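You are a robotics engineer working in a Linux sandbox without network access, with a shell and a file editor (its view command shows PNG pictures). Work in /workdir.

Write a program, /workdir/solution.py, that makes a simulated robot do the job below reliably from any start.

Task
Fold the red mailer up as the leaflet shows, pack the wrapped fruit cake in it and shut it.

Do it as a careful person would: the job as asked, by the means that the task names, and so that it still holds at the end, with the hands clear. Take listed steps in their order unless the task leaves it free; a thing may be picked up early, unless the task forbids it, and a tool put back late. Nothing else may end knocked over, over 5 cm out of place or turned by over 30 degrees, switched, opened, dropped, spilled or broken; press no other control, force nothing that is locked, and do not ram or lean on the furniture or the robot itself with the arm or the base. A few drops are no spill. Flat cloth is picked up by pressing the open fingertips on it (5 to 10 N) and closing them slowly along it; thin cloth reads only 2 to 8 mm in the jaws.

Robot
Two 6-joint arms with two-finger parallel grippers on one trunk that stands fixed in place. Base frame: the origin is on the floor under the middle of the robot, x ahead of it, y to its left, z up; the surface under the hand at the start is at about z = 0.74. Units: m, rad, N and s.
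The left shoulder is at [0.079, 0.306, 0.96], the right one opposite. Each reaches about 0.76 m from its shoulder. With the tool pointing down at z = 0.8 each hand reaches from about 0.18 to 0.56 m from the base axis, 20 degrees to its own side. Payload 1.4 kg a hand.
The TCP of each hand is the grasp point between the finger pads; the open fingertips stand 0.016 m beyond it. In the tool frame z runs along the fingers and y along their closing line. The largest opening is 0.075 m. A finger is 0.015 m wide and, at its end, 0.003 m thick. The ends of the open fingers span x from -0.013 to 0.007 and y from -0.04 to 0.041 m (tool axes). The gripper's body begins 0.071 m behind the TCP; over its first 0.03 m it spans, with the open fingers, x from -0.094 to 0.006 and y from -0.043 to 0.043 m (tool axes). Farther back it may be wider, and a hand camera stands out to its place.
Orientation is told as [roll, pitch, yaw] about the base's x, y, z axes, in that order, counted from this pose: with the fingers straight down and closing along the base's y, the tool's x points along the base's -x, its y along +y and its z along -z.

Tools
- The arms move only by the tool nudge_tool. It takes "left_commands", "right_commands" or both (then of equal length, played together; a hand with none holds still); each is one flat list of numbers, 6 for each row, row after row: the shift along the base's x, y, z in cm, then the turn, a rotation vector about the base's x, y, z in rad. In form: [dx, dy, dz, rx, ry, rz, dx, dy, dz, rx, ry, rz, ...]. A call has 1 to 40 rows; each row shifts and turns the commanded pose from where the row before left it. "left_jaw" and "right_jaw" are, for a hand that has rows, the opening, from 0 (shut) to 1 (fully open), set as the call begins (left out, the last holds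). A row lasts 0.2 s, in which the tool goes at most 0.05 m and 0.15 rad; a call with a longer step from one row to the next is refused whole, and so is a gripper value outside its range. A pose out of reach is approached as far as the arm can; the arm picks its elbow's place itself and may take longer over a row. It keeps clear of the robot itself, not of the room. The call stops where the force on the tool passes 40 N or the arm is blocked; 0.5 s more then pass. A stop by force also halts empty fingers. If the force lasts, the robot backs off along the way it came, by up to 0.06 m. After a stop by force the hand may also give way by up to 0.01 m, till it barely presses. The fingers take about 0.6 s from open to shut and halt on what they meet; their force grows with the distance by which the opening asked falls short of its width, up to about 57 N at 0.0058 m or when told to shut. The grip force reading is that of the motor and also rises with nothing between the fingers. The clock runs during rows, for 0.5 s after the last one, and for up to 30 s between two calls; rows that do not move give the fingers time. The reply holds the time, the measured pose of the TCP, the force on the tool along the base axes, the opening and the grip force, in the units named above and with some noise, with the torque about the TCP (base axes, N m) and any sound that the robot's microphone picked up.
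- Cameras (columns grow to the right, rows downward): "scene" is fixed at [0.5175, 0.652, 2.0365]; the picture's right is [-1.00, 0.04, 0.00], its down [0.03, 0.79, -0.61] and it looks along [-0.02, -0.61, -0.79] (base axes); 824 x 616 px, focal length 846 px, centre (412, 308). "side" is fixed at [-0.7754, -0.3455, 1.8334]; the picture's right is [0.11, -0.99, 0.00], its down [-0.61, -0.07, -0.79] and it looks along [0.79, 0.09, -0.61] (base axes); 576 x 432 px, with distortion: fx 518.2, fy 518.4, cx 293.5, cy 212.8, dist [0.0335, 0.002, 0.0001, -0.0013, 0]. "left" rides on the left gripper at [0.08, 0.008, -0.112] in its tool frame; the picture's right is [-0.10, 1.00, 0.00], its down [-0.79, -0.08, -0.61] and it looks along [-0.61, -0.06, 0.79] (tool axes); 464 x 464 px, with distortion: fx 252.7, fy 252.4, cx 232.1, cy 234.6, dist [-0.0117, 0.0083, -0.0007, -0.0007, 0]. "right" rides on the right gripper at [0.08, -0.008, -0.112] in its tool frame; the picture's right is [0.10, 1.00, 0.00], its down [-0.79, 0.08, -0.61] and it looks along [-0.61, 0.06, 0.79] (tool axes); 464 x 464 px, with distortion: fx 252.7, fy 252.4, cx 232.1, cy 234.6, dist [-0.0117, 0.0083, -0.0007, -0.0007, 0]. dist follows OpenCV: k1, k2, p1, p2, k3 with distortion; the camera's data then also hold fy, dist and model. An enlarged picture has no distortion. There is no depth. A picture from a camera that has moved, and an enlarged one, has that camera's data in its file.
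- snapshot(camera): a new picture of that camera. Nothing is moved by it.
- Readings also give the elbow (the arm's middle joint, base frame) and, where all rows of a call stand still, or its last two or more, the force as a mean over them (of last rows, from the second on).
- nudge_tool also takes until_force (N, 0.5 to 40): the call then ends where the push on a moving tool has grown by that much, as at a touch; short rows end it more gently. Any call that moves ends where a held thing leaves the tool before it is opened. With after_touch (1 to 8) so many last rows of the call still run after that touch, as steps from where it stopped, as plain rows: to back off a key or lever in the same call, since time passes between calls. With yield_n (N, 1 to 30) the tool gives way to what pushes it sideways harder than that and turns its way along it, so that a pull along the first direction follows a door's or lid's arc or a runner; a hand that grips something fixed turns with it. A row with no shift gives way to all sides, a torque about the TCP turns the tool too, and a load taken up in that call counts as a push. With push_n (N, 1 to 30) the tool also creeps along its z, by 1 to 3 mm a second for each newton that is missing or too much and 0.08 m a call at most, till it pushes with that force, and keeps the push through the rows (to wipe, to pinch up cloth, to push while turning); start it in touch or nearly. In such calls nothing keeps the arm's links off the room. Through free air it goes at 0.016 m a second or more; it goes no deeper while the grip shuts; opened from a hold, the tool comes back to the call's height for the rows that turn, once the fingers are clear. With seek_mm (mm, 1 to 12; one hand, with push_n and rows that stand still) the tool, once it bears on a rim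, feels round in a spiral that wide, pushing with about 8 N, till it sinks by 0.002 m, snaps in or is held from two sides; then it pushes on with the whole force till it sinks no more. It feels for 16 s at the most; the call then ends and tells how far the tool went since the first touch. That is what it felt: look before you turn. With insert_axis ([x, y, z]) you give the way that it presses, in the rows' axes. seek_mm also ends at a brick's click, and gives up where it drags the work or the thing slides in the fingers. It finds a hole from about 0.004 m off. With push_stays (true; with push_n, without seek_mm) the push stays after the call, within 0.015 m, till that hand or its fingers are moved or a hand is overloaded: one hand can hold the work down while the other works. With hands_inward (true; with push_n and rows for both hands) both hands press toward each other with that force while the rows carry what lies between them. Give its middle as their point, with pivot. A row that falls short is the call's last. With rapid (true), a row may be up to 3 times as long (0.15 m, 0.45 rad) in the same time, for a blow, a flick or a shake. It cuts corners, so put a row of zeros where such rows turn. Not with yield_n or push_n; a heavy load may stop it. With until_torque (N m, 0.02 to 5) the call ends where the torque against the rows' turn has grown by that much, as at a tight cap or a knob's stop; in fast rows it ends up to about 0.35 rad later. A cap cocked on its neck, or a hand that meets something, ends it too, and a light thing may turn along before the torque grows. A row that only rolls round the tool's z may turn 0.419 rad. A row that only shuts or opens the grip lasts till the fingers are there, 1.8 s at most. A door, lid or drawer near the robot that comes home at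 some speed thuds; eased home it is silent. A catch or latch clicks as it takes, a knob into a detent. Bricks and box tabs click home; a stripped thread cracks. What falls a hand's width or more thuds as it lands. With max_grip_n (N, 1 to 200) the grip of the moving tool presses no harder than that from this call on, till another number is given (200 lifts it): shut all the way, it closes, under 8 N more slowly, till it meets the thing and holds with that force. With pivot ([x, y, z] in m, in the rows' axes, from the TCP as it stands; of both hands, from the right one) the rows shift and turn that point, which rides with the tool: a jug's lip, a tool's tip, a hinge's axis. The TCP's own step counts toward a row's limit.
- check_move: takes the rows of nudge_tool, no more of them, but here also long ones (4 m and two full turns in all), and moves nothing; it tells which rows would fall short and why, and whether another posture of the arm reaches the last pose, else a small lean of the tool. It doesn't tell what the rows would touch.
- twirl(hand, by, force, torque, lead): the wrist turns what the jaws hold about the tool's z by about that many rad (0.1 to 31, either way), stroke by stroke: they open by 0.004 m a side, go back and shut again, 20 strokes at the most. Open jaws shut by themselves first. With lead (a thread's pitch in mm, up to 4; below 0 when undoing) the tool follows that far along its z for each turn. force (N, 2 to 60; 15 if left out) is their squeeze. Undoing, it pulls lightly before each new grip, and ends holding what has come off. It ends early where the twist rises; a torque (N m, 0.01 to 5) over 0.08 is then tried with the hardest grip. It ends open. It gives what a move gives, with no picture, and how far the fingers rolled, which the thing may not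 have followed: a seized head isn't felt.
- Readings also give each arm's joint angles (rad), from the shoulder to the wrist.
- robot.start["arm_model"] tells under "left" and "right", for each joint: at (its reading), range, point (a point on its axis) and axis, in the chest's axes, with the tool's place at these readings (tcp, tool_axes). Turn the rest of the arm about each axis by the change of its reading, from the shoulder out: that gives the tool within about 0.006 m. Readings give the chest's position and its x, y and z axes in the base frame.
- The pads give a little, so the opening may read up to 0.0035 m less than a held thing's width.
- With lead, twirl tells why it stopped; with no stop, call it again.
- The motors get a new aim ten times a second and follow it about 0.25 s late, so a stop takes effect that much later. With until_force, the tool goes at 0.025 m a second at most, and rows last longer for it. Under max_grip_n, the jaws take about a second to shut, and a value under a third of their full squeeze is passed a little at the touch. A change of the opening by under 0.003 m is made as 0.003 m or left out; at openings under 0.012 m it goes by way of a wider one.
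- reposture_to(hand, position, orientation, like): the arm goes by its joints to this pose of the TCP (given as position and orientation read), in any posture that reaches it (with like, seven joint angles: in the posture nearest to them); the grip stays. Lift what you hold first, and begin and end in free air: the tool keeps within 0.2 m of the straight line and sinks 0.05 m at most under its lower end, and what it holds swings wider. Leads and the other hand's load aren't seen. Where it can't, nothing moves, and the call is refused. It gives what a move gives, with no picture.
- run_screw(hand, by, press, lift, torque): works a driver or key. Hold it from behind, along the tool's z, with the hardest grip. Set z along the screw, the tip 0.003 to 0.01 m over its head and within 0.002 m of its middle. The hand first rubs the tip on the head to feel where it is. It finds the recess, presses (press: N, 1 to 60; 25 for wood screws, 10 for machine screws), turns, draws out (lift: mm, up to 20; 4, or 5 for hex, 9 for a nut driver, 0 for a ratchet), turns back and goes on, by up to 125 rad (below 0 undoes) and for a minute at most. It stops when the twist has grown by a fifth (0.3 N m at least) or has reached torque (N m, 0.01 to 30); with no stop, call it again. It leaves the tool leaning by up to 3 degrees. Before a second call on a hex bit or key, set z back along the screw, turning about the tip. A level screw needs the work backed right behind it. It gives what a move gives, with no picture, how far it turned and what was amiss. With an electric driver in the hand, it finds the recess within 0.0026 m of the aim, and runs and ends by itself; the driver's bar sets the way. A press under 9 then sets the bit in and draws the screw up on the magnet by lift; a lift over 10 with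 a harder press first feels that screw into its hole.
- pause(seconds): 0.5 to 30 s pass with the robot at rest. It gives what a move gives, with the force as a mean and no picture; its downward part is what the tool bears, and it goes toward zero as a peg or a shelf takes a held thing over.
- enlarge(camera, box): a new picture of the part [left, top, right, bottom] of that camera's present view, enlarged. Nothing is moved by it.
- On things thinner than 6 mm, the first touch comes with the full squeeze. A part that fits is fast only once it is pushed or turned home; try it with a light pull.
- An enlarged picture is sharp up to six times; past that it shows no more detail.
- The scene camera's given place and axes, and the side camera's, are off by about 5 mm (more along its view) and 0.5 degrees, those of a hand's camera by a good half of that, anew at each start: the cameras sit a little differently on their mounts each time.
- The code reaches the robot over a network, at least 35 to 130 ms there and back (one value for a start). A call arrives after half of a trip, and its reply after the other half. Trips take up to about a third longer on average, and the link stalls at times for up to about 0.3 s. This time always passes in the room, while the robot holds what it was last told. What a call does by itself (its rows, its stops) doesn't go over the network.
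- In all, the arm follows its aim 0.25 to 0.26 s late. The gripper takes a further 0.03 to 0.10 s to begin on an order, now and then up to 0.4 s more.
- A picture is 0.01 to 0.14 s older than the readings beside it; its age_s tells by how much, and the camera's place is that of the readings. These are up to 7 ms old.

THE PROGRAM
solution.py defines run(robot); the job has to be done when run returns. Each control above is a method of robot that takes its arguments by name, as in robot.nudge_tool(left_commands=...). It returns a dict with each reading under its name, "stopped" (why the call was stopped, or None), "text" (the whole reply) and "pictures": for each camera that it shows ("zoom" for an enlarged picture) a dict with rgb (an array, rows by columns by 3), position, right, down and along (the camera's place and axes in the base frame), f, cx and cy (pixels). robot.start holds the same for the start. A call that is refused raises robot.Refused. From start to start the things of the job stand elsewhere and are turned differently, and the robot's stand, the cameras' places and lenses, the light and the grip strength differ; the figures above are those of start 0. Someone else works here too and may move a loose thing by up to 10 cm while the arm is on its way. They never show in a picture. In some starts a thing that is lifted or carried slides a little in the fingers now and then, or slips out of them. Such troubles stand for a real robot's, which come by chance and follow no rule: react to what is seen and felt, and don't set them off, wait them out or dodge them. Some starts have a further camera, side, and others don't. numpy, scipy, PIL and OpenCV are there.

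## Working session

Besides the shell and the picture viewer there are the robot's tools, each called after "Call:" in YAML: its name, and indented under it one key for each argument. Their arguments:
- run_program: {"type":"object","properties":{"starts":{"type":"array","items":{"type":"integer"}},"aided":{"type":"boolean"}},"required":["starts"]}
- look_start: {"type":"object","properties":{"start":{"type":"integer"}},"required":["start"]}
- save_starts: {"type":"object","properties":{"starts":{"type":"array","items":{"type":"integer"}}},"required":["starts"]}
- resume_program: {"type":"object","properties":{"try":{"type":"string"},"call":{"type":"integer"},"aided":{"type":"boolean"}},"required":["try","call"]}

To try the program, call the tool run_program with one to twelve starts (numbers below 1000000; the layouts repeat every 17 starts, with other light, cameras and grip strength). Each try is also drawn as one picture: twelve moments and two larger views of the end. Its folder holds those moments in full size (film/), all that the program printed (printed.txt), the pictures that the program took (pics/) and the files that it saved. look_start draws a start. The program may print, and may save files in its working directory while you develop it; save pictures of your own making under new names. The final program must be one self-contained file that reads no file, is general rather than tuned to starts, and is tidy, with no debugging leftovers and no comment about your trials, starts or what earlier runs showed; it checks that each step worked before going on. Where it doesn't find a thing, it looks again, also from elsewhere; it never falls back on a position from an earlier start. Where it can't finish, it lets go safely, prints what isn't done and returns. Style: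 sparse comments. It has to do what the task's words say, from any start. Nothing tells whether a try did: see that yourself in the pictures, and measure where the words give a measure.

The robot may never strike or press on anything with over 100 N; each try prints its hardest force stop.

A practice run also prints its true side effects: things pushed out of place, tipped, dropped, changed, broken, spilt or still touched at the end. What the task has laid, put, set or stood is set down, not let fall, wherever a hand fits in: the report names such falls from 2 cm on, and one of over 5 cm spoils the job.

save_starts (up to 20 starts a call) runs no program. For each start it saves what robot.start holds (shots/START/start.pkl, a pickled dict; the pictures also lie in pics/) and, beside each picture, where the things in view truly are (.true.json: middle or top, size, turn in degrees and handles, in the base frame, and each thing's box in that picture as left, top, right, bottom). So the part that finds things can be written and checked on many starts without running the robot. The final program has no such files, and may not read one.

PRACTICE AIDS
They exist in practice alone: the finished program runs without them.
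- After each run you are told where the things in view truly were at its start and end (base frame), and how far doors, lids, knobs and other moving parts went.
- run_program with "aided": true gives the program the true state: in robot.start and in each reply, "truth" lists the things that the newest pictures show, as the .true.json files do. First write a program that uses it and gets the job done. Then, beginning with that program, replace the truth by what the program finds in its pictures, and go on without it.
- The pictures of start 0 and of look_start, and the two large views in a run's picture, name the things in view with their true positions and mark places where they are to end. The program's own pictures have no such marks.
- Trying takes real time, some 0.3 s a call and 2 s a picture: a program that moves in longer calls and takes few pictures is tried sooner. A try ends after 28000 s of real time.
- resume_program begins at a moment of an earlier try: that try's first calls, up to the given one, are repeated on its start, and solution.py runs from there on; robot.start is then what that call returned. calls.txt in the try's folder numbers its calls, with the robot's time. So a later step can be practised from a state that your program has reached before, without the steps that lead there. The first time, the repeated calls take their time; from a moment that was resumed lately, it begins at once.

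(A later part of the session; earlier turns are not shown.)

```bash
cd /workdir && ls && wc -l k1.py f1.py p1.py p2.py p3.py f2.py p4.py j1.py dev.py clean.py && cat t45.py && cat p3.py
```

```text
b.sh
cal2.pkl
cal3.pkl
calfit.py
clean.py
col.py
dev.py
dev2.py
dry.py
e.py
e1.py
e2.py
e3.py
e4.py
e5.py
ed.py
ev.py
f1.py
f2.py
fake.py
fing.py
ik.py
j1.py
k1.py
lay.py
lays.py
lib0.py
lib1.py
mk.py
mom.py
mont.py
off.py
old
p1.py
p2.py
p3.py
p4.py
pics
reach.py
rec.py
rect0.py
room.py
runs
s1.py
s2.py
s3.py
s4.py
s5.py
s6.py
s7.py
shots
solution.py
st2.py
start0
stiff.py
stiff2.py
syn.py
t10.py
t11.py
t12.py
t13.py
t14.py
t15.py
t16.py
t17.py
t18.py
t19.py
t20.py
t21.py
t22.py
t23.py
t24.py
t25.py
t26.py
t27.py
t28.py
t29.py
t3.py
t30.py
t31.py
t32.py
t33.py
t34.py
t35.py
t36.py
t37.py
t38.py
t39.py
t4.py
t40.py
t41.py
t42.py
t43.py
t44.py
t45.py
t5.py
t6.py
t7.py
t8.py
t9.py
top.py
v
vis0.py
x1.py
x2.py
x3.py
x4.py
x5.py
   316 k1.py
   369 f1.py
   165 p1.py
    90 p2.py
   142 p3.py
   200 f2.py
   156 p4.py
   255 j1.py
   124 dev.py
  1629 clean.py
  3446 total
exec(open('off.py').read())
def survey_views(L):
    S=[m[2] for m in L.marks if m[0]=='state'][0]; V=[]
    for s in SIDES:
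        a=Arm(L.st,s); a.correct(S['err'][s]); V.append(View(L.st['pictures'][NAME[s]],a,75))
    for n in L.cakes[0][1]:
        if n>=0: v=L.view(n); v.arm.correct(S['err'][L.log[n]['side']]); v.place(); V.append(v)
    return S,V
if __name__=='__main__':
  ims=[]
  for run in sys.argv[1:]:
    L=Log(run); S,V=survey_views(L); cake=L.cakes[0][4]
    for W in (V,V[2:]):
        yes,no=table_votes(W,S['pose'],cake); r=Room(yes,no,S['pose'],cake); print(r.angle,r.offset)
        im=np.dstack([no*0,np.clip(yes*60,0,255),np.clip(no*60,0,255)]).astype('u1'); im[np.abs(r.depth(MAP[...,:2]))<3]=255; ims.append(cv2.resize(im[::-1,::-1],(700,700),interpolation=0))
    ims+=[show(v) for v in V[:2]]
  sheet(ims,4,450)


CELL = 4.0
CORNER = np.array([120, -700])
MAP = np.stack(np.meshgrid(np.arange(CORNER[0], 1000, CELL), np.arange(CORNER[1], 700, CELL), TABLE, indexing='ij'), -1)[:, :, 0]


def table_votes(views, pose, cake):
    """For each cell of MAP, how many pictures show the table there and how many show something else."""
    yes, no = np.zeros((2, *MAP.shape[:2]))
    ring = laid(level(spaced(AROUND_BLANK), 0), pose)
    for view in views:
        rgb = view.colours()
        r, g, b = shares(rgb)
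        hidden = view.hidden | (cv2.dilate(view.draw([view.project(laid(face, cake)) for face in CAKE]), None, iterations=12) > 0)
        traits = [np.where(hidden, np.nan, trait) for trait in ((r - b) / 0.045, (2 * g - r - b) / 0.05, np.log(rgb.sum(2) + 20) / 1.1)]
        usual = np.array([sample(trait, view.project(ring)) for trait in traits])
        if np.isfinite(usual[0]).sum() < 25:
            continue
        pixels = view.project(MAP)
        odd = np.max([np.abs(sample(trait, pixels) - mean) for trait, mean in zip(traits, np.nanpercentile(usual, 40, 1))], 0)
        yes += odd < 1
        no += odd > 1
    return yes, no


def placed(points, poses):
    """Points (x, y) of a thing at many poses at once."""
    poses, points = np.atleast_2d(poses), np.array(points, float)
    spots = (poses[:, :1] + 1j * poses[:, 1:2]) + np.exp(1j * np.radians(poses[:, 2:])) * (points[:, 0] + 1j * points[:, 1])
    return np.stack([spots.real, spots.imag], -1)


def grid(*ranges):
    return np.stack(np.meshgrid(*[np.arange(*r, dtype=float) for r in ranges]), -1).reshape(-1, len(ranges))


def area(outlines):
    mask = np.zeros(MAP.shape[:2], np.uint8)
    for outline in outlines:
        cv2.fillPoly(mask, [np.int32((outline - CORNER)[:, ::-1] / CELL + 0.5)], 1)
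    return mask > 0


def clearance(mask):
    """A function that tells how far points lie outside the masked cells."""
    field = (ndimage.distance_transform_edt(~mask) - ndimage.distance_transform_edt(mask)) * CELL
    return lambda points: ndimage.map_coordinates(field, np.moveaxis(points - CORNER, -1, 0) / CELL, order=1, mode='nearest')


def short(values, wanted):
    return np.maximum(wanted - values, 0)


OUTLINE = spaced(symmetric([(-124, 105), (-106, 161), (-63, 171), (-56, 238), (56, 238), (63, 171), (177, 150), (218, 150),
                            (244, 95), (299, 85)]), 50)
CAKE_OUTLINE = symmetric([(-75, 28), (0, 28), (75, 28)])
ELBOW_ROOM = symmetric([(-150, 310), (-80, 365), (0, 385), (90, 385), (160, 350)])
LOW_HANDS = spaced(symmetric([(-150, 200), (-50, 325), (20, 325), (40, 265), (160, 280), (160, 200), (120, 140)]), 50)
TRAY = symmetric([(-65, 112), (70, 150)])
PLACES = grid((350, 435, 3), (-159, 110, 3), (-30, 31, 2))


class Room:
    """The table's near edge, the things that stand about, and the best places to work between them."""

    def __init__(self, yes, no, pose, cake):
        known = clearance(area([*placed(OUTLINE, pose), *placed(CAKE_OUTLINE, cake)]))(MAP[..., :2])
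        table = ndimage.binary_opening((yes > 0.5 * no) & (known > 6), iterations=2)
        other = (yes <= 0.5 * no) & (no > 0) & (known > 14)
        self.find_edge(table & (MAP[..., 0] > 180), other)
        self.clear = clearance(ndimage.binary_opening(other & (self.depth(MAP[..., :2]) > 10), iterations=3))
        self.home = PLACES[self.work_cost(PLACES).argmin()]
        self.near = LEFT if self.home[1] > -30 else RIGHT
        self.costs = {'edge': self.edge_cost, 'flat': self.work_cost, 'work': self.work_cost}
        self.goals = {'edge': PLACES[self.edge_cost(PLACES).argmin()], 'flat': self.home, 'work': self.home}

    def find_edge(self, table, other):
        """The line with most of the table's border on it and no table before it."""
        inside, border, found = MAP[table, :2], MAP[table & ndimage.binary_dilation(other), :2], []
        for angle in np.arange(-60, 60, 0.5):
            along = np.sort(inside @ heading(angle)[:2])
            depths = border @ heading(angle)[:2]
            for offset in np.arange(along[0], along[len(along) // 100], 2):
                near = np.abs(depths - offset) < 4
                found.append((near.sum() - np.searchsorted(along, offset - 6) / 3, angle, depths[near].mean() - 2 if near.any() else offset))
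        _, self.angle, self.offset = max(found)
        self.edge = LEFT if self.angle < 0 else RIGHT

    def depth(self, points):
        """How far points lie inside the table's edge."""
        return points @ heading(self.angle)[:2] - self.offset

    def crowding(self, points, poses, wanted=25):
        return (short(self.clear(placed(points, poses)), wanted) ** 2).sum(1) / 150

    def edge_cost(self, poses):
        """A corner of the front wall has to jut over the table's edge."""
        corner = placed([(-124, self.edge * 78)], poses)[:, 0]
        misses = ((self.depth(corner) + 29) / 5, (corner[:, 0] - 298) / 12, (poses[:, 2] - 0.6 * self.angle) / 5, poses[:, 1] / 150)
        return np.square(misses).sum(0) + self.crowding(OUTLINE, poses)

    def work_cost(self, poses):
        """The arms need room and an easy reach, and the table has to bear the floor."""
        x, y, yaw = poses.T
        jutting = short(self.depth(placed([(-61, self.edge * 108)], poses)[:, 0]), 0)
        misses = (x - 392) / 14, yaw / 4, short(-np.abs(y), -45) / 30, y / 100, jutting / 5
        return np.square(misses).sum(0) + self.crowding([*ELBOW_ROOM, (250, self.edge * 290), (300, 90), (300, -90)], poses)

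    def suits(self, stage, pose):
        now, best = self.costs[stage](np.array([pose, self.goals[stage]]))
        return now < best + 5

    def route(self, start, goal):
        """Poses from start to goal that keep the card away from the things around."""
        shares = np.linspace(0, 1, int(np.abs((goal - start) * (1, 1, 3)).max() / 25) + 2)[:, None]
        routes = [(start + shares * (goal - start) + np.sin(np.pi * shares) * (*bow, 0), bow) for bow in grid(*[(-60, 61, 15)] * 2)]
        return min(routes, key=lambda way: self.crowding(OUTLINE, way[0]).mean() + way[1] @ way[1] / 1000)[0]

    def needed(self, pose, stages):
        """Clearance from the ground that card and hands sweep on their way through these stages."""
        swept = []
        for stage, goal in stages.items():
            swept += [*placed({'work': LOW_HANDS, 'pack': TRAY}.get(stage, OUTLINE), self.route(pose, goal))]
            pose = goal
        return clearance(area(swept))

    def parking(self, cake, needed, later, shoulders):
        """The hand that is to pack the cake, and a pose for it out of the way that points at its shoulder."""
        spots, found = grid((440, 720, 8), (-450, 500, 8)), []
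        for side, shoulder in shoulders.items():
            reach = (spots - shoulder[:2]) @ (1, 1j)
            poses = np.c_[spots, np.degrees(np.angle(reach))]
            now, then, edge = ((short(room(placed(CAKE_OUTLINE, poses)), 32) ** 2).sum(1) / 100 for room in (needed, later, self.depth))
            boom = ((placed([(-165, 0)], poses)[:, 0] - self.home[:2]) * (1, side) - (115, 190)).max(1)
            misses = (short(600, np.abs(reach)) / 22, short(632, np.abs(reach)), short(boom, 0) / 12,
                      short(side * (spots[:, 1] - self.home[1]), 60), short(needed(placed(CAKE_OUTLINE, poses)).min(1), 22) / 2)
            cost = (now + np.minimum(then, 7) + edge + np.square(misses).sum(0) + np.linalg.norm(spots - cake[:2], axis=1) / 100
                    + self.crowding(CAKE_OUTLINE + symmetric([(-150, 40), (0, 70)]), poses, 40)
                    + self.crowding([(20, side * 350), (150, side * 350)], self.home) + short(side * cake[1], -40) / 15)
            found.append((cost.min(), side, poses[cost.argmin()]))
        return min(found)[1:]
```

View /workdir/v/m.png

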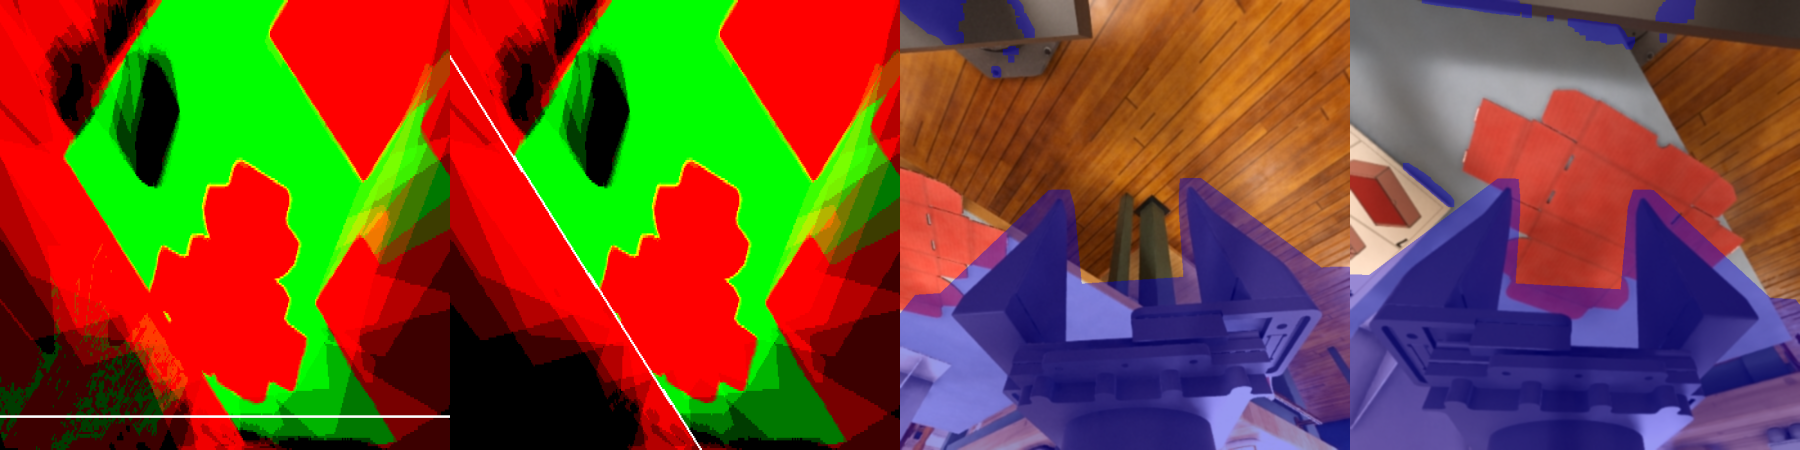

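```bash
cd /workdir && cat k1.py p1.py
```

```text
"""Folds the red mailer, packs the fruit cake and shuts the lid.

Hand poses are those of the fingertips, in mm and degrees, in the mailer's frame:
origin on the table under the middle of its floor, x toward the lid, y to the left.
"""
from contextlib import suppress
from itertools import takewhile

import cv2
import numpy as np
from scipy import ndimage
from scipy.optimize import least_squares
from scipy.spatial.transform import Rotation

LEFT, RIGHT = 1, -1
SIDES = (LEFT, RIGHT)
NAME = {LEFT: 'left', RIGHT: 'right'}
JOINTS = [0, 1, 3, 4, 5, 6]
STIFFNESS = np.array([250, 300, 350, 22, 14, 10.0])
ARM_ERRORS = np.r_[np.radians([3] * 6), 2, 2, 2, np.radians([0.4] * 3), 2.5, 2.5, 5, np.radians([0.3] * 3), 0.005]
STRETCHED = np.array([0, 0, np.pi / 2, 0, np.pi / 2, 0])
DOWN = np.diag([-1.0, 1, -1])
X, Y, Z = np.eye(3)
TIP = 16.0
JAWS = 75.0
TABLE = 740.0
BASE = np.zeros(3)
SHIFT = 0.5


class Trouble(Exception):
    pass


def rot(vector):
    return cv2.Rodrigues(np.array(vector, float))[0]


def turn(axis, degrees):
    return rot(np.asarray(axis) * np.radians(degrees))


def rotvec(matrix):
    return Rotation.from_matrix(matrix).as_rotvec()


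def heading(degrees):
    return turn(Z, degrees)[:, 0]


def hand(side, boom, lean=0.0, toward=90.0):
    """Tool axes with the camera boom at an azimuth and the hand leaning toward another; mirrored for RIGHT."""
    return turn(heading(side * toward + 90), lean) @ turn(Z, side * boom - 180) @ DOWN


def at(side, x, y, z):
    return np.array([x, side * y, z], float)


def unit(vector):
    return np.asarray(vector, float) / np.linalg.norm(vector)


def push(force, offset):
    """The wrench of a force that the hand exerts at an offset from its fingertips."""
    return np.r_[force, np.cross(np.asarray(offset) / 1000, force)]


def picture_axes(picture):
    return Rotation.from_matrix(np.array([picture[k] for k in ('right', 'down', 'along')]).T).as_matrix()


class Arm:
    """Kinematics in the base frame (mm), with the joint offsets that the calibration finds."""

    def __init__(self, start, side):
        model, chest = start['arm_model'][NAME[side]], np.array(start['chest position'])
        axes = np.array(model['axis'])[JOINTS]
        self.zero = np.array(model['at'])[JOINTS]
        self.limits = np.array(model['range'])[JOINTS]
        self.points = (np.array(model['point'])[JOINTS] + chest) * 1000
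        self.axes = axes / np.linalg.norm(axes, axis=1)[:, None]
        self.tcp = (np.array(model['tcp']) + chest) * 1000
        self.tool = Rotation.from_matrix(np.array(model['tool_axes']).T).as_matrix()
        picture = start['pictures'][NAME[side]]
        self.eye = self.tool.T @ (np.array(picture['position']) * 1000 - self.tcp) - TIP * Z
        self.gaze = self.tool.T @ picture_axes(picture)
        self.tcp, self.tool, self.points, self.axes = self.chain(STRETCHED)
        self.zero = STRETCHED
        self.correct(np.zeros(len(ARM_ERRORS)))

    def correct(self, errors):
        self.errors = errors
        self.offsets, self.shift, tilt, self.mount, twist, (self.depth,) = np.split(errors * ARM_ERRORS, [6, 9, 12, 15, 18])
        self.tilt, self.twist = rot(tilt), rot(twist)

    def chain(self, q):
        R, t, points, axes = np.eye(3), np.zeros(3), [], []
        for point, axis, angle in zip(self.points, self.axes, q - self.zero):
            point, axis = R @ point + t, R @ axis
            points.append(point)
            axes.append(axis)
            step = rot(axis * angle)
            R, t = step @ R, step @ (t - point) + point
        return R @ self.tcp + t, R @ self.tool, np.array(points), np.array(axes)

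    def pose(self, readings):
        """Where the fingertips truly are, and the tool's axes."""
        tcp, R = self.chain(readings + self.offsets)[:2]
        return self.points[0] + self.shift + self.tilt @ (tcp + TIP * R[:, 2] - self.points[0]), self.tilt @ R

    def camera(self, readings):
        tip, R = self.pose(readings)
        return tip + R @ (self.eye + self.gaze @ self.mount), R @ self.twist @ self.gaze

    def give(self, q, wrench):
        """How far the soft joints yield while the fingertips exert a wrench."""
        tcp, R, points, axes = self.chain(q)
        return (np.cross(axes, (tcp + TIP * R[:, 2] - points) / 1000) @ wrench[:3] + axes @ wrench[3:]) / STIFFNESS

    def posture(self, tip, R):
        """Joint angles that put the fingertips there, or None."""
        P, sign = self.points, np.sign(self.axes.sum(1))
        knuckle = np.array([P[4, 0], P[0, 1], P[5, 2]])
        whole = R @ self.tool.T
        wrist = tip - R[:, 2] * TIP - whole @ (self.tcp - knuckle) - P[0]
        swing = np.arctan2(wrist[1], wrist[0])
        pitch, yaw, roll = Rotation.from_matrix(rot(-swing * Z) @ whole).as_euler('YZX')
        upper, fore, last = (complex(v[2], v[0]) for v in (P[2] - P[1], P[3] - P[2], knuckle - P[3]))
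        span = complex(wrist[2] + P[0, 2] - P[1, 2], np.hypot(*wrist[:2]) + P[0, 0] - P[1, 0]) - last * np.exp(1j * pitch)
        cosine = (abs(span) ** 2 - abs(upper) ** 2 - abs(fore) ** 2) / (2 * abs(upper) * abs(fore))
        if abs(cosine) > 0.985:
            return None
        elbow = np.arccos(cosine) - np.angle(fore / upper)
        shoulder = np.angle(span / (upper + fore * np.exp(1j * elbow)))
        return sign * [swing, shoulder, elbow, (pitch - shoulder - elbow + np.pi) % (2 * np.pi) - np.pi, yaw, roll] + STRETCHED

    def solve(self, tip, R):
        """The readings at which the fingertips are truly there, or None."""
        q = self.posture(self.points[0] + (tip - self.shift - self.points[0]) @ self.tilt, self.tilt.T @ R)
        return q - self.offsets if q is not None and self.margin(q - self.offsets) > 0.03 else None

    def joints_of(self, picture):
        R = picture_axes(picture) @ self.gaze.T
        return self.posture(np.array(picture['position']) * 1000 - R @ self.eye, R)

    def margin(self, q):
        return min((q - self.limits[:, 0]).min(), (self.limits[:, 1] - q).min())


def mirrored(points):
    return [(x, -y) for x, y in points]


def symmetric(points):
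    return points + mirrored(points)[::-1]


def blank():
    """The panels of the die-cut card: parent, a point of the crease, the crease's axis, outline. The floor can rock on the table."""
    panels = {
        'floor': (None, (61.5, 0), Y, symmetric([(-61.5, 108.2), (61.5, 108.2)])),
        'front': ('floor', (-61.5, 0), Y, symmetric([(-114, 3), (-118, 9), (-124, 10.6), (-124, 105), (-61.5, 105)])),
        'back': ('floor', (61.5, 0), -Y, symmetric([(61.5, 105), (124.6, 105)])),
        'lid': ('back', (124.6, 0), -Y, symmetric([(124.6, 96.6), (243.6, 96.6)])),
        'flap': ('lid', (243.6, 0), -Y, symmetric([(243.6, 91.6), (277, 91.6), (286, 90), (293, 85), (297.5, 78), (299, 70)])),
    }
    ear = [(64.3, 105), (64.3, 157), (68, 161), (106.5, 161), (120.3, 136), (122, 105)]
    inner = [(58.7, 178), (55.8, 237.5), (44, 237.5), (42, 240.5), (22, 240.5), (20, 237.5)]
    wing = [(127, 96.6), (128, 104), (133, 115), (143, 126), (158, 138), (177, 149.7), (218, 149.7), (236.5, 96.6)]
    for s in SIDES:
        for name, parent, crease, outline in (
                ('front ear', 'front', 105, [(-x, y) for x, y in ear]),
                ('back ear', 'back', 105, ear),
                ('outer', 'floor', 108.2, [(-62.7, 108.2), (-62.7, 171.3), (62.7, 171.3), (62.7, 108.2)]),
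                ('rim', ('outer', s), 171.3, [(-58.7, 171.3), (-58.7, 178), (58.7, 178), (58.7, 171.3)]),
                ('inner', ('rim', s), 178, inner + [(-x, y) for x, y in inner[::-1]]),
                ('wing', 'lid', 96.6, wing)):
            panels[name, s] = (parent, (0, s * crease), s * X, outline if s > 0 else mirrored(outline))
    return panels


PANELS = blank()
CARD = 3.0


def placement(panel, angles):
    """Rotation and shift that take a point of the flat card to where the folds have brought it."""
    parent, crease, axis, _ = PANELS[panel]
    R, t = placement(parent, angles) if parent else (np.eye(3), np.zeros(3))
    fold, crease = turn(axis, angles.get(panel, 0)), np.r_[crease, CARD / 2]
    return R @ fold, R @ (crease - fold @ crease) + t


def on(panel, point, angles):
    R, t = placement(panel, angles)
    return np.asarray(point, float) @ R.T + t


class Hands:
    """Moves both hands along paths given in the mailer's frame."""

    def __init__(self, robot, start):
        self.robot, self.reply, self.clicks = robot, robot.start, 0
        self.angles = dict.fromkeys(PANELS, 0.0)
        self.arms = {s: Arm(start, s) for s in SIDES}
        self.origin, self.axes = TABLE * Z, np.eye(3)
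        self.sync()

    def read(self, side, what):
        return self.reply[f'{NAME[side]}_{what}']

    def joints(self, side):
        return np.array(self.read(side, 'joint angles'))[JOINTS]

    def opening(self, side):
        return self.read(side, 'opening') * 1000

    def reading(self, side):
        return np.array(self.read(side, 'position')) * 1000, Rotation.from_euler('xyz', self.read(side, 'orientation')).as_matrix() @ DOWN

    def tip(self, side):
        tip, R = self.arms[side].pose(self.joints(side))
        return self.axes.T @ (tip - self.origin), self.axes.T @ R

    def sync(self):
        self.sent, self.rests = {s: self.reading(s) for s in SIDES}, dict.fromkeys(SIDES, 0)
        self.aim_here()

    def trim(self, side):
        """At rest in free air the readings scatter round the commanded pose, which a stop leaves unknown."""
        self.rests[side] += 1
        (p0, R0), (p, R), share = self.sent[side], self.reading(side), 1 / self.rests[side]
        self.sent[side] = p0 + share * (p - p0), rot(share * rotvec(R @ R0.T)) @ R0

    def aim_here(self):
        self.aim = {s: (*self.tip(s), np.zeros(6)) for s in SIDES}

    def set_frame(self, pose):
        origin, axes = np.r_[pose[:2], TABLE], turn(Z, pose[2])
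        change, shift = axes.T @ self.axes, axes.T @ (self.origin - origin)
        self.aim = {s: (change @ p + shift, change @ R, np.r_[change @ w[:3], change @ w[3:]])
                    for s, (p, R, w) in self.aim.items()}
        self.origin, self.axes = origin, axes

    def solve(self, side, point, R, slack=0):
        """Joint readings for a pose, or None; the hand may turn by the slack to get there."""
        arm, point = self.arms[side], self.origin + self.axes @ point
        across = unit(np.cross(point - arm.points[0], Z))
        turns = ((0, Z), *((sign * angle, axis) for angle in range(2, slack + 1, 2)
                           for axis in (across, np.cross(across, Z), Z) for sign in (1, -1)))
        found = (arm.solve(point, turn(axis, angle) @ self.axes @ R) for angle, axis in turns)
        return next((q for q in found if q is not None), None)

    def reaches(self, side, *path):
        """Whether the arm gets to all these poses, and a little beyond."""
        beyond = self.origin - self.arms[side].points[0]
        return all(self.solve(side, point + spare * unit(point + beyond @ self.axes), R) is not None
                   for point, R in path for spare in (0, 6))

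    def postures(self, side, start, goal, count):
        """Joint angles along a straight move, or along a move by the joints where that leaves the arm's reach."""
        (p0, R0), (p, R) = start, goal
        spin, shares = rotvec(R @ R0.T), np.arange(count + 1) / count
        angles = [self.solve(side, p0 + f * (p - p0), rot(f * spin) @ R0, 18) for f in shares]
        if angles[-1] is None:
            raise Trouble(f'the {NAME[side]} hand cannot reach {np.round(p)}')
        if any(q is None for q in angles[1:]):
            first = self.joints(side) if angles[0] is None else angles[0]
            angles = [first + f * (angles[-1] - first) for f in shares]
        return zip(shares[1:], angles[1:])

    def rows(self, side, path, step):
        arm, rows, sent, (p0, R0, w0) = self.arms[side], [], self.sent[side], self.aim[side]
        for p, R, *wrench in path:
            p, R = p0 if p is None else np.array(p, float), R0 if R is None else R
            w = np.r_[wrench[0], 0, 0, 0][:6] if wrench else np.zeros(6)
            count = int(max(np.linalg.norm(p - p0) / step, np.linalg.norm(rotvec(R @ R0.T)) / min(0.13, step / 120),
                            np.linalg.norm((w - w0)[:3]) / 5)) + 1
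            for f, q in self.postures(side, (p0, R0), (p, R), count):
                load = ((w0 + f * (w - w0)).reshape(2, 3) @ self.axes.T).ravel()
                new = arm.chain(q + arm.give(q, load))[:2]
                row = np.r_[(new[0] - sent[0]) / 10, rotvec(new[1] @ sent[1].T)]
                parts = int(max(np.linalg.norm(row[:3]) / 4.9, np.linalg.norm(row[3:]) / 0.148)) + 1
                rows += [(row / parts).tolist()] * parts
                sent = new
            p0, R0, w0 = p, R, w
        return rows, sent, (p0, R0, w0)

    def move(self, paths, step=40, hold=0, jaws=None, force=200, carrying=False):
        """Runs a path of (point, axes[, wrench]) for one hand or both; None keeps the point or axes."""
        plans = {s: self.rows(s, path, step) for s, path in paths.items()}
        count = max(len(plan[0]) for plan in plans.values()) + hold
        options = {} if jaws is None else {'max_grip_n': force, **{f'{NAME[s]}_jaw': jaws / JAWS for s in paths}}
        for s, (_, sent, aim) in plans.items():
            self.sent[s], self.aim[s] = sent, aim
        for first in range(0, count, 40):
            for s, (rows, _, _) in plans.items():
                options[f'{NAME[s]}_commands'] = sum((rows + [[0.0] * 6] * count)[first:min(count, first + 40)], [])
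            self.reply, options = self.robot.nudge_tool(**options), {}
            self.clicks += self.reply['text'].count('click')
            if self.reply['stopped'] or 'out of reach' in self.reply['text']:
                aims = dict(self.aim)
                self.sync()
                if 'left the tool' in self.reply['text'] and not carrying:
                    return self.move({s: [aims[s]] for s in SIDES}, step=10, hold=hold, carrying=True)
                raise Trouble(self.reply['stopped'] or 'an arm fell short of its aim')

    def go(self, side, *path, **options):
        self.move({side: path}, **options)

    def grip(self, side, opening, force=200, hold=4):
        self.go(side, self.aim[side], jaws=opening, force=force, hold=hold)

    def wait(self, seconds):
        self.reply = self.robot.pause(seconds=seconds)


def spaced(outline, step=7.0):
    corners = np.array(outline, float)
    return np.vstack([np.linspace(a, b, int(np.linalg.norm(b - a) / step) + 1, endpoint=False)
                      for a, b in zip(corners, np.roll(corners, -1, 0))])


def level(points, height):
    return np.c_[points, np.full(len(points), height)]


def clockwise(outline):
    return cv2.contourArea(np.float32(outline), True) < 0


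def both_faces(outline):
    """Each face runs clockwise as seen from outside. The card's cut edges are left out: they are not red."""
    points = spaced(outline if clockwise(outline) else outline[::-1])
    return level(points, CARD), level(points[::-1], 0)


FACES = {name: both_faces(panel[3]) for name, panel in PANELS.items()}


def mailer_faces(angles):
    faces = []
    for name, layers in FACES.items():
        R, t = placement(name, angles)
        faces += [layer @ R.T + t for layer in layers]
    return faces


def cake_slice(height, inset):
    x, y, corner = 75 - inset, 27.5 - inset, 4
    return level(spaced(symmetric([(-x, y - corner), (corner - x, y), (x - corner, y), (x, y - corner)]), 4), height)


CAKE = [cake_slice(*layer) for layer in ((1, 3), (5, 0), (12, 0), (19, 0), (26, 0), (33, 0), (37.5, 4))]


def laid(points, pose):
    """Points of a thing that lies on the table at (x, y, yaw), in the base frame."""
    return points @ turn(Z, pose[2]).T + (pose[0], pose[1], TABLE)


def sample(image, pixels):
    """Bilinear lookup; NaN outside the picture."""
    return ndimage.map_coordinates(image, [pixels[..., 1], pixels[..., 0]], order=1, cval=np.nan)


def shares(rgb):
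    return cv2.split(rgb / (rgb.sum(2, keepdims=True) + 20))


def cast(rgb):
    """The tint that camera and light give to the grey table."""
    pixels, tint = rgb[:400:8, ::8].reshape(-1, 3), np.ones(3, np.float32)
    tints = pixels[pixels.sum(1) > 200] / pixels[pixels.sum(1) > 200].mean(1, keepdims=True)
    for width in (0.15, 0.07):
        tint = np.median(np.vstack([tint, tints[np.abs(tints - tint).max(1) < width]]), 0)
    return tint


class View:
    """A hand camera's picture, sorted by colour at twice its size."""

    def __init__(self, picture, arm, opening):
        self.arm, self.joints = arm, arm.joints_of(picture)
        self.focal = 2 * np.array([picture['f'], picture.get('fy', picture['f'])])
        self.centre = 2 * np.array([picture['cx'], picture['cy']]) + SHIFT
        self.lens = picture.get('dist', [0] * 5)
        self.picture = picture['rgb']
        self.place()
        rgb = self.colours()
        r, g, b = shares(rgb)
        dark = (rgb.max(2) < 90) & (np.abs(r - b) < 0.09) & (r > b - 0.01) & (g < r + 0.02)
        red, self.fingers = r - 2 * g + b > 0.2, self.gripper(opening)
        self.hidden = self.fingers | (cv2.dilate(cv2.erode(np.uint8(dark), None, iterations=3), None, iterations=6) > 0)
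        r, g, b = shares(rgb / cast(rgb))
        burnt = rgb[..., :2].min(2) > 235
        cake = (g - b > np.where(burnt, 0.025, 0.06)) & (r - g < 1.3 * (g - b)) & (r - b < 0.26)
        green = cake & (g > r) & ~burnt
        self.masks = {'mailer': red, 'beside': ~red, 'cake': cake, 'green': green, 'cream': cake & ~green | burnt}
        self.fields = {}

    def colours(self):
        return cv2.resize(cv2.GaussianBlur(self.picture.astype(np.float32), (0, 0), 0.6), None, fx=2, fy=2)

    def place(self):
        self.position, self.axes = self.arm.camera(self.joints)

    def project(self, points):
        local = (points - self.position) @ self.axes
        x, y = np.moveaxis(np.clip(local[..., :2] / np.maximum(local[..., 2:], 5), -2, 2), -1, 0)
        k1, k2, p1, p2, _ = self.lens
        square = x * x + y * y
        gain = 1 + k1 * square + k2 * square ** 2 + 2 * (p1 * y + p2 * x)
        return np.stack([x * gain + p2 * square, y * gain + p1 * square], -1) * self.focal + self.centre

    def vote(self, colour, points):
        """1 for points that fall on a colour, -1 beside it, 0 out of sight."""
        votes = np.pad(np.where(self.hidden, 0, 2 * self.masks[colour].astype(np.int8) - 1), 1)
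        pixels = np.clip(self.project(points) + 1.5, 0, len(votes) - 1).astype(int)
        return votes[pixels[..., 1], pixels[..., 0]]

    def draw(self, outlines):
        mask = np.zeros(2 * np.array(self.picture.shape[:2]), np.uint8)
        for pixels in outlines:
            cv2.fillPoly(mask, [np.int32(pixels * 16)], 1, shift=4)
        return mask

    def gripper(self, opening):
        tip, R = self.arm.pose(self.joints)
        finger = np.array([(6, 0, 0), (6, 3, 0), (-6, 3, 0), (-6, 0, 0), (6, 0, -78), (6, 32, -78), (-50, 32, -61), (-95, 0, -63)])
        body = np.array([(x, y, z) for x in (-94, 10) for y in (-72, 72) for z in (-74, -141)])
        parts = [(finger + (0, opening / 2, 0)) * (1, s, 1) for s in SIDES] + [body]
        hulls = [cv2.convexHull(np.float32(self.project(tip + part @ R.T)))[:, 0] for part in parts]
        return cv2.dilate(self.draw(hulls), None, iterations=16) > 0

    def distance(self, thing):
        """Signed distance to the thing's edge in the picture, NaN where a gripper hides it."""
        if thing not in self.fields:
            inside = cv2.morphologyEx(self.masks[thing].astype(np.uint8), cv2.MORPH_CLOSE, np.ones((7, 7)))
            inside = ndimage.binary_fill_holes(cv2.morphologyEx(inside, cv2.MORPH_OPEN, np.ones((3, 3))))
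            hidden = self.hidden if thing == 'mailer' else self.fingers
            away = [cv2.distanceTransform(np.uint8(~part | hidden), cv2.DIST_L2, 5) for part in (inside, ~inside)]
            field = np.clip(np.where(inside, 0.5 - away[1], away[0] - 0.5), -200, 200)
            self.fields = {thing: np.where(hidden, np.nan, cv2.GaussianBlur(field, (0, 0), 1))}
        return self.fields[thing]

    def contour(self, faces):
        """Which points lie on the common silhouette of the faces that are turned to the camera."""
        outlines = [self.project(face) for face in faces]
        shown = np.concatenate([[not clockwise(pixels)] * len(pixels) for pixels in outlines])
        filled = cv2.morphologyEx(self.draw(p for p in outlines if not clockwise(p)), cv2.MORPH_CLOSE, np.ones((7, 7)))
        return shown & (sample(cv2.erode(filled, None).astype(np.float32), np.vstack(outlines)) < 0.6)

    def mismatch(self, thing, faces):
        """Pixels where the picture and the faces clearly disagree, and pixels where both show the thing."""
        field, drawn = self.distance(thing), self.draw([self.project(face) for face in faces])
        near, core = cv2.dilate(drawn, None, iterations=40) > 0, cv2.erode(drawn, None, iterations=6) > 0
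        extra = near & (cv2.dilate(drawn, None, iterations=6) == 0) & (field < -3)
        return extra.sum() + (core & (field > 5)).sum(), (core & (field < 0)).sum()


def fit(views, thing, shape, guess, spread, scales=(24, 16, 10, 6, 4, 3, 2, 1.5, 1.5)):
    """Moves a shape's parameters until its silhouettes lie on the thing's edges; also tells how many points do."""
    x, spread = np.array(guess, float), np.array(spread, float)
    for scale in scales:
        faces = shape(x)
        rims = [view.contour(faces) for view in views]

        def errors(values):
            points = np.vstack(shape(values))
            return np.concatenate([sample(v.distance(thing), v.project(points[rim])) for v, rim in zip(views, rims)])

        for _ in range(2):
            error = errors(x)
            slopes = np.array([(errors(x + 0.02 * step) - error) / 0.02 for step in np.diag(spread)]).T
            seen = np.isfinite(slopes).all(1)
            error, slopes = error[seen], slopes[seen]
            weighted = slopes.T / (scale ** 2 + error ** 2) / 8
            x -= spread * np.linalg.solve(weighted @ slopes + np.eye(len(x)), weighted @ error + (x - guess) / spread)
    return x, int((np.abs(error) < 3).sum()), len(error)
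```

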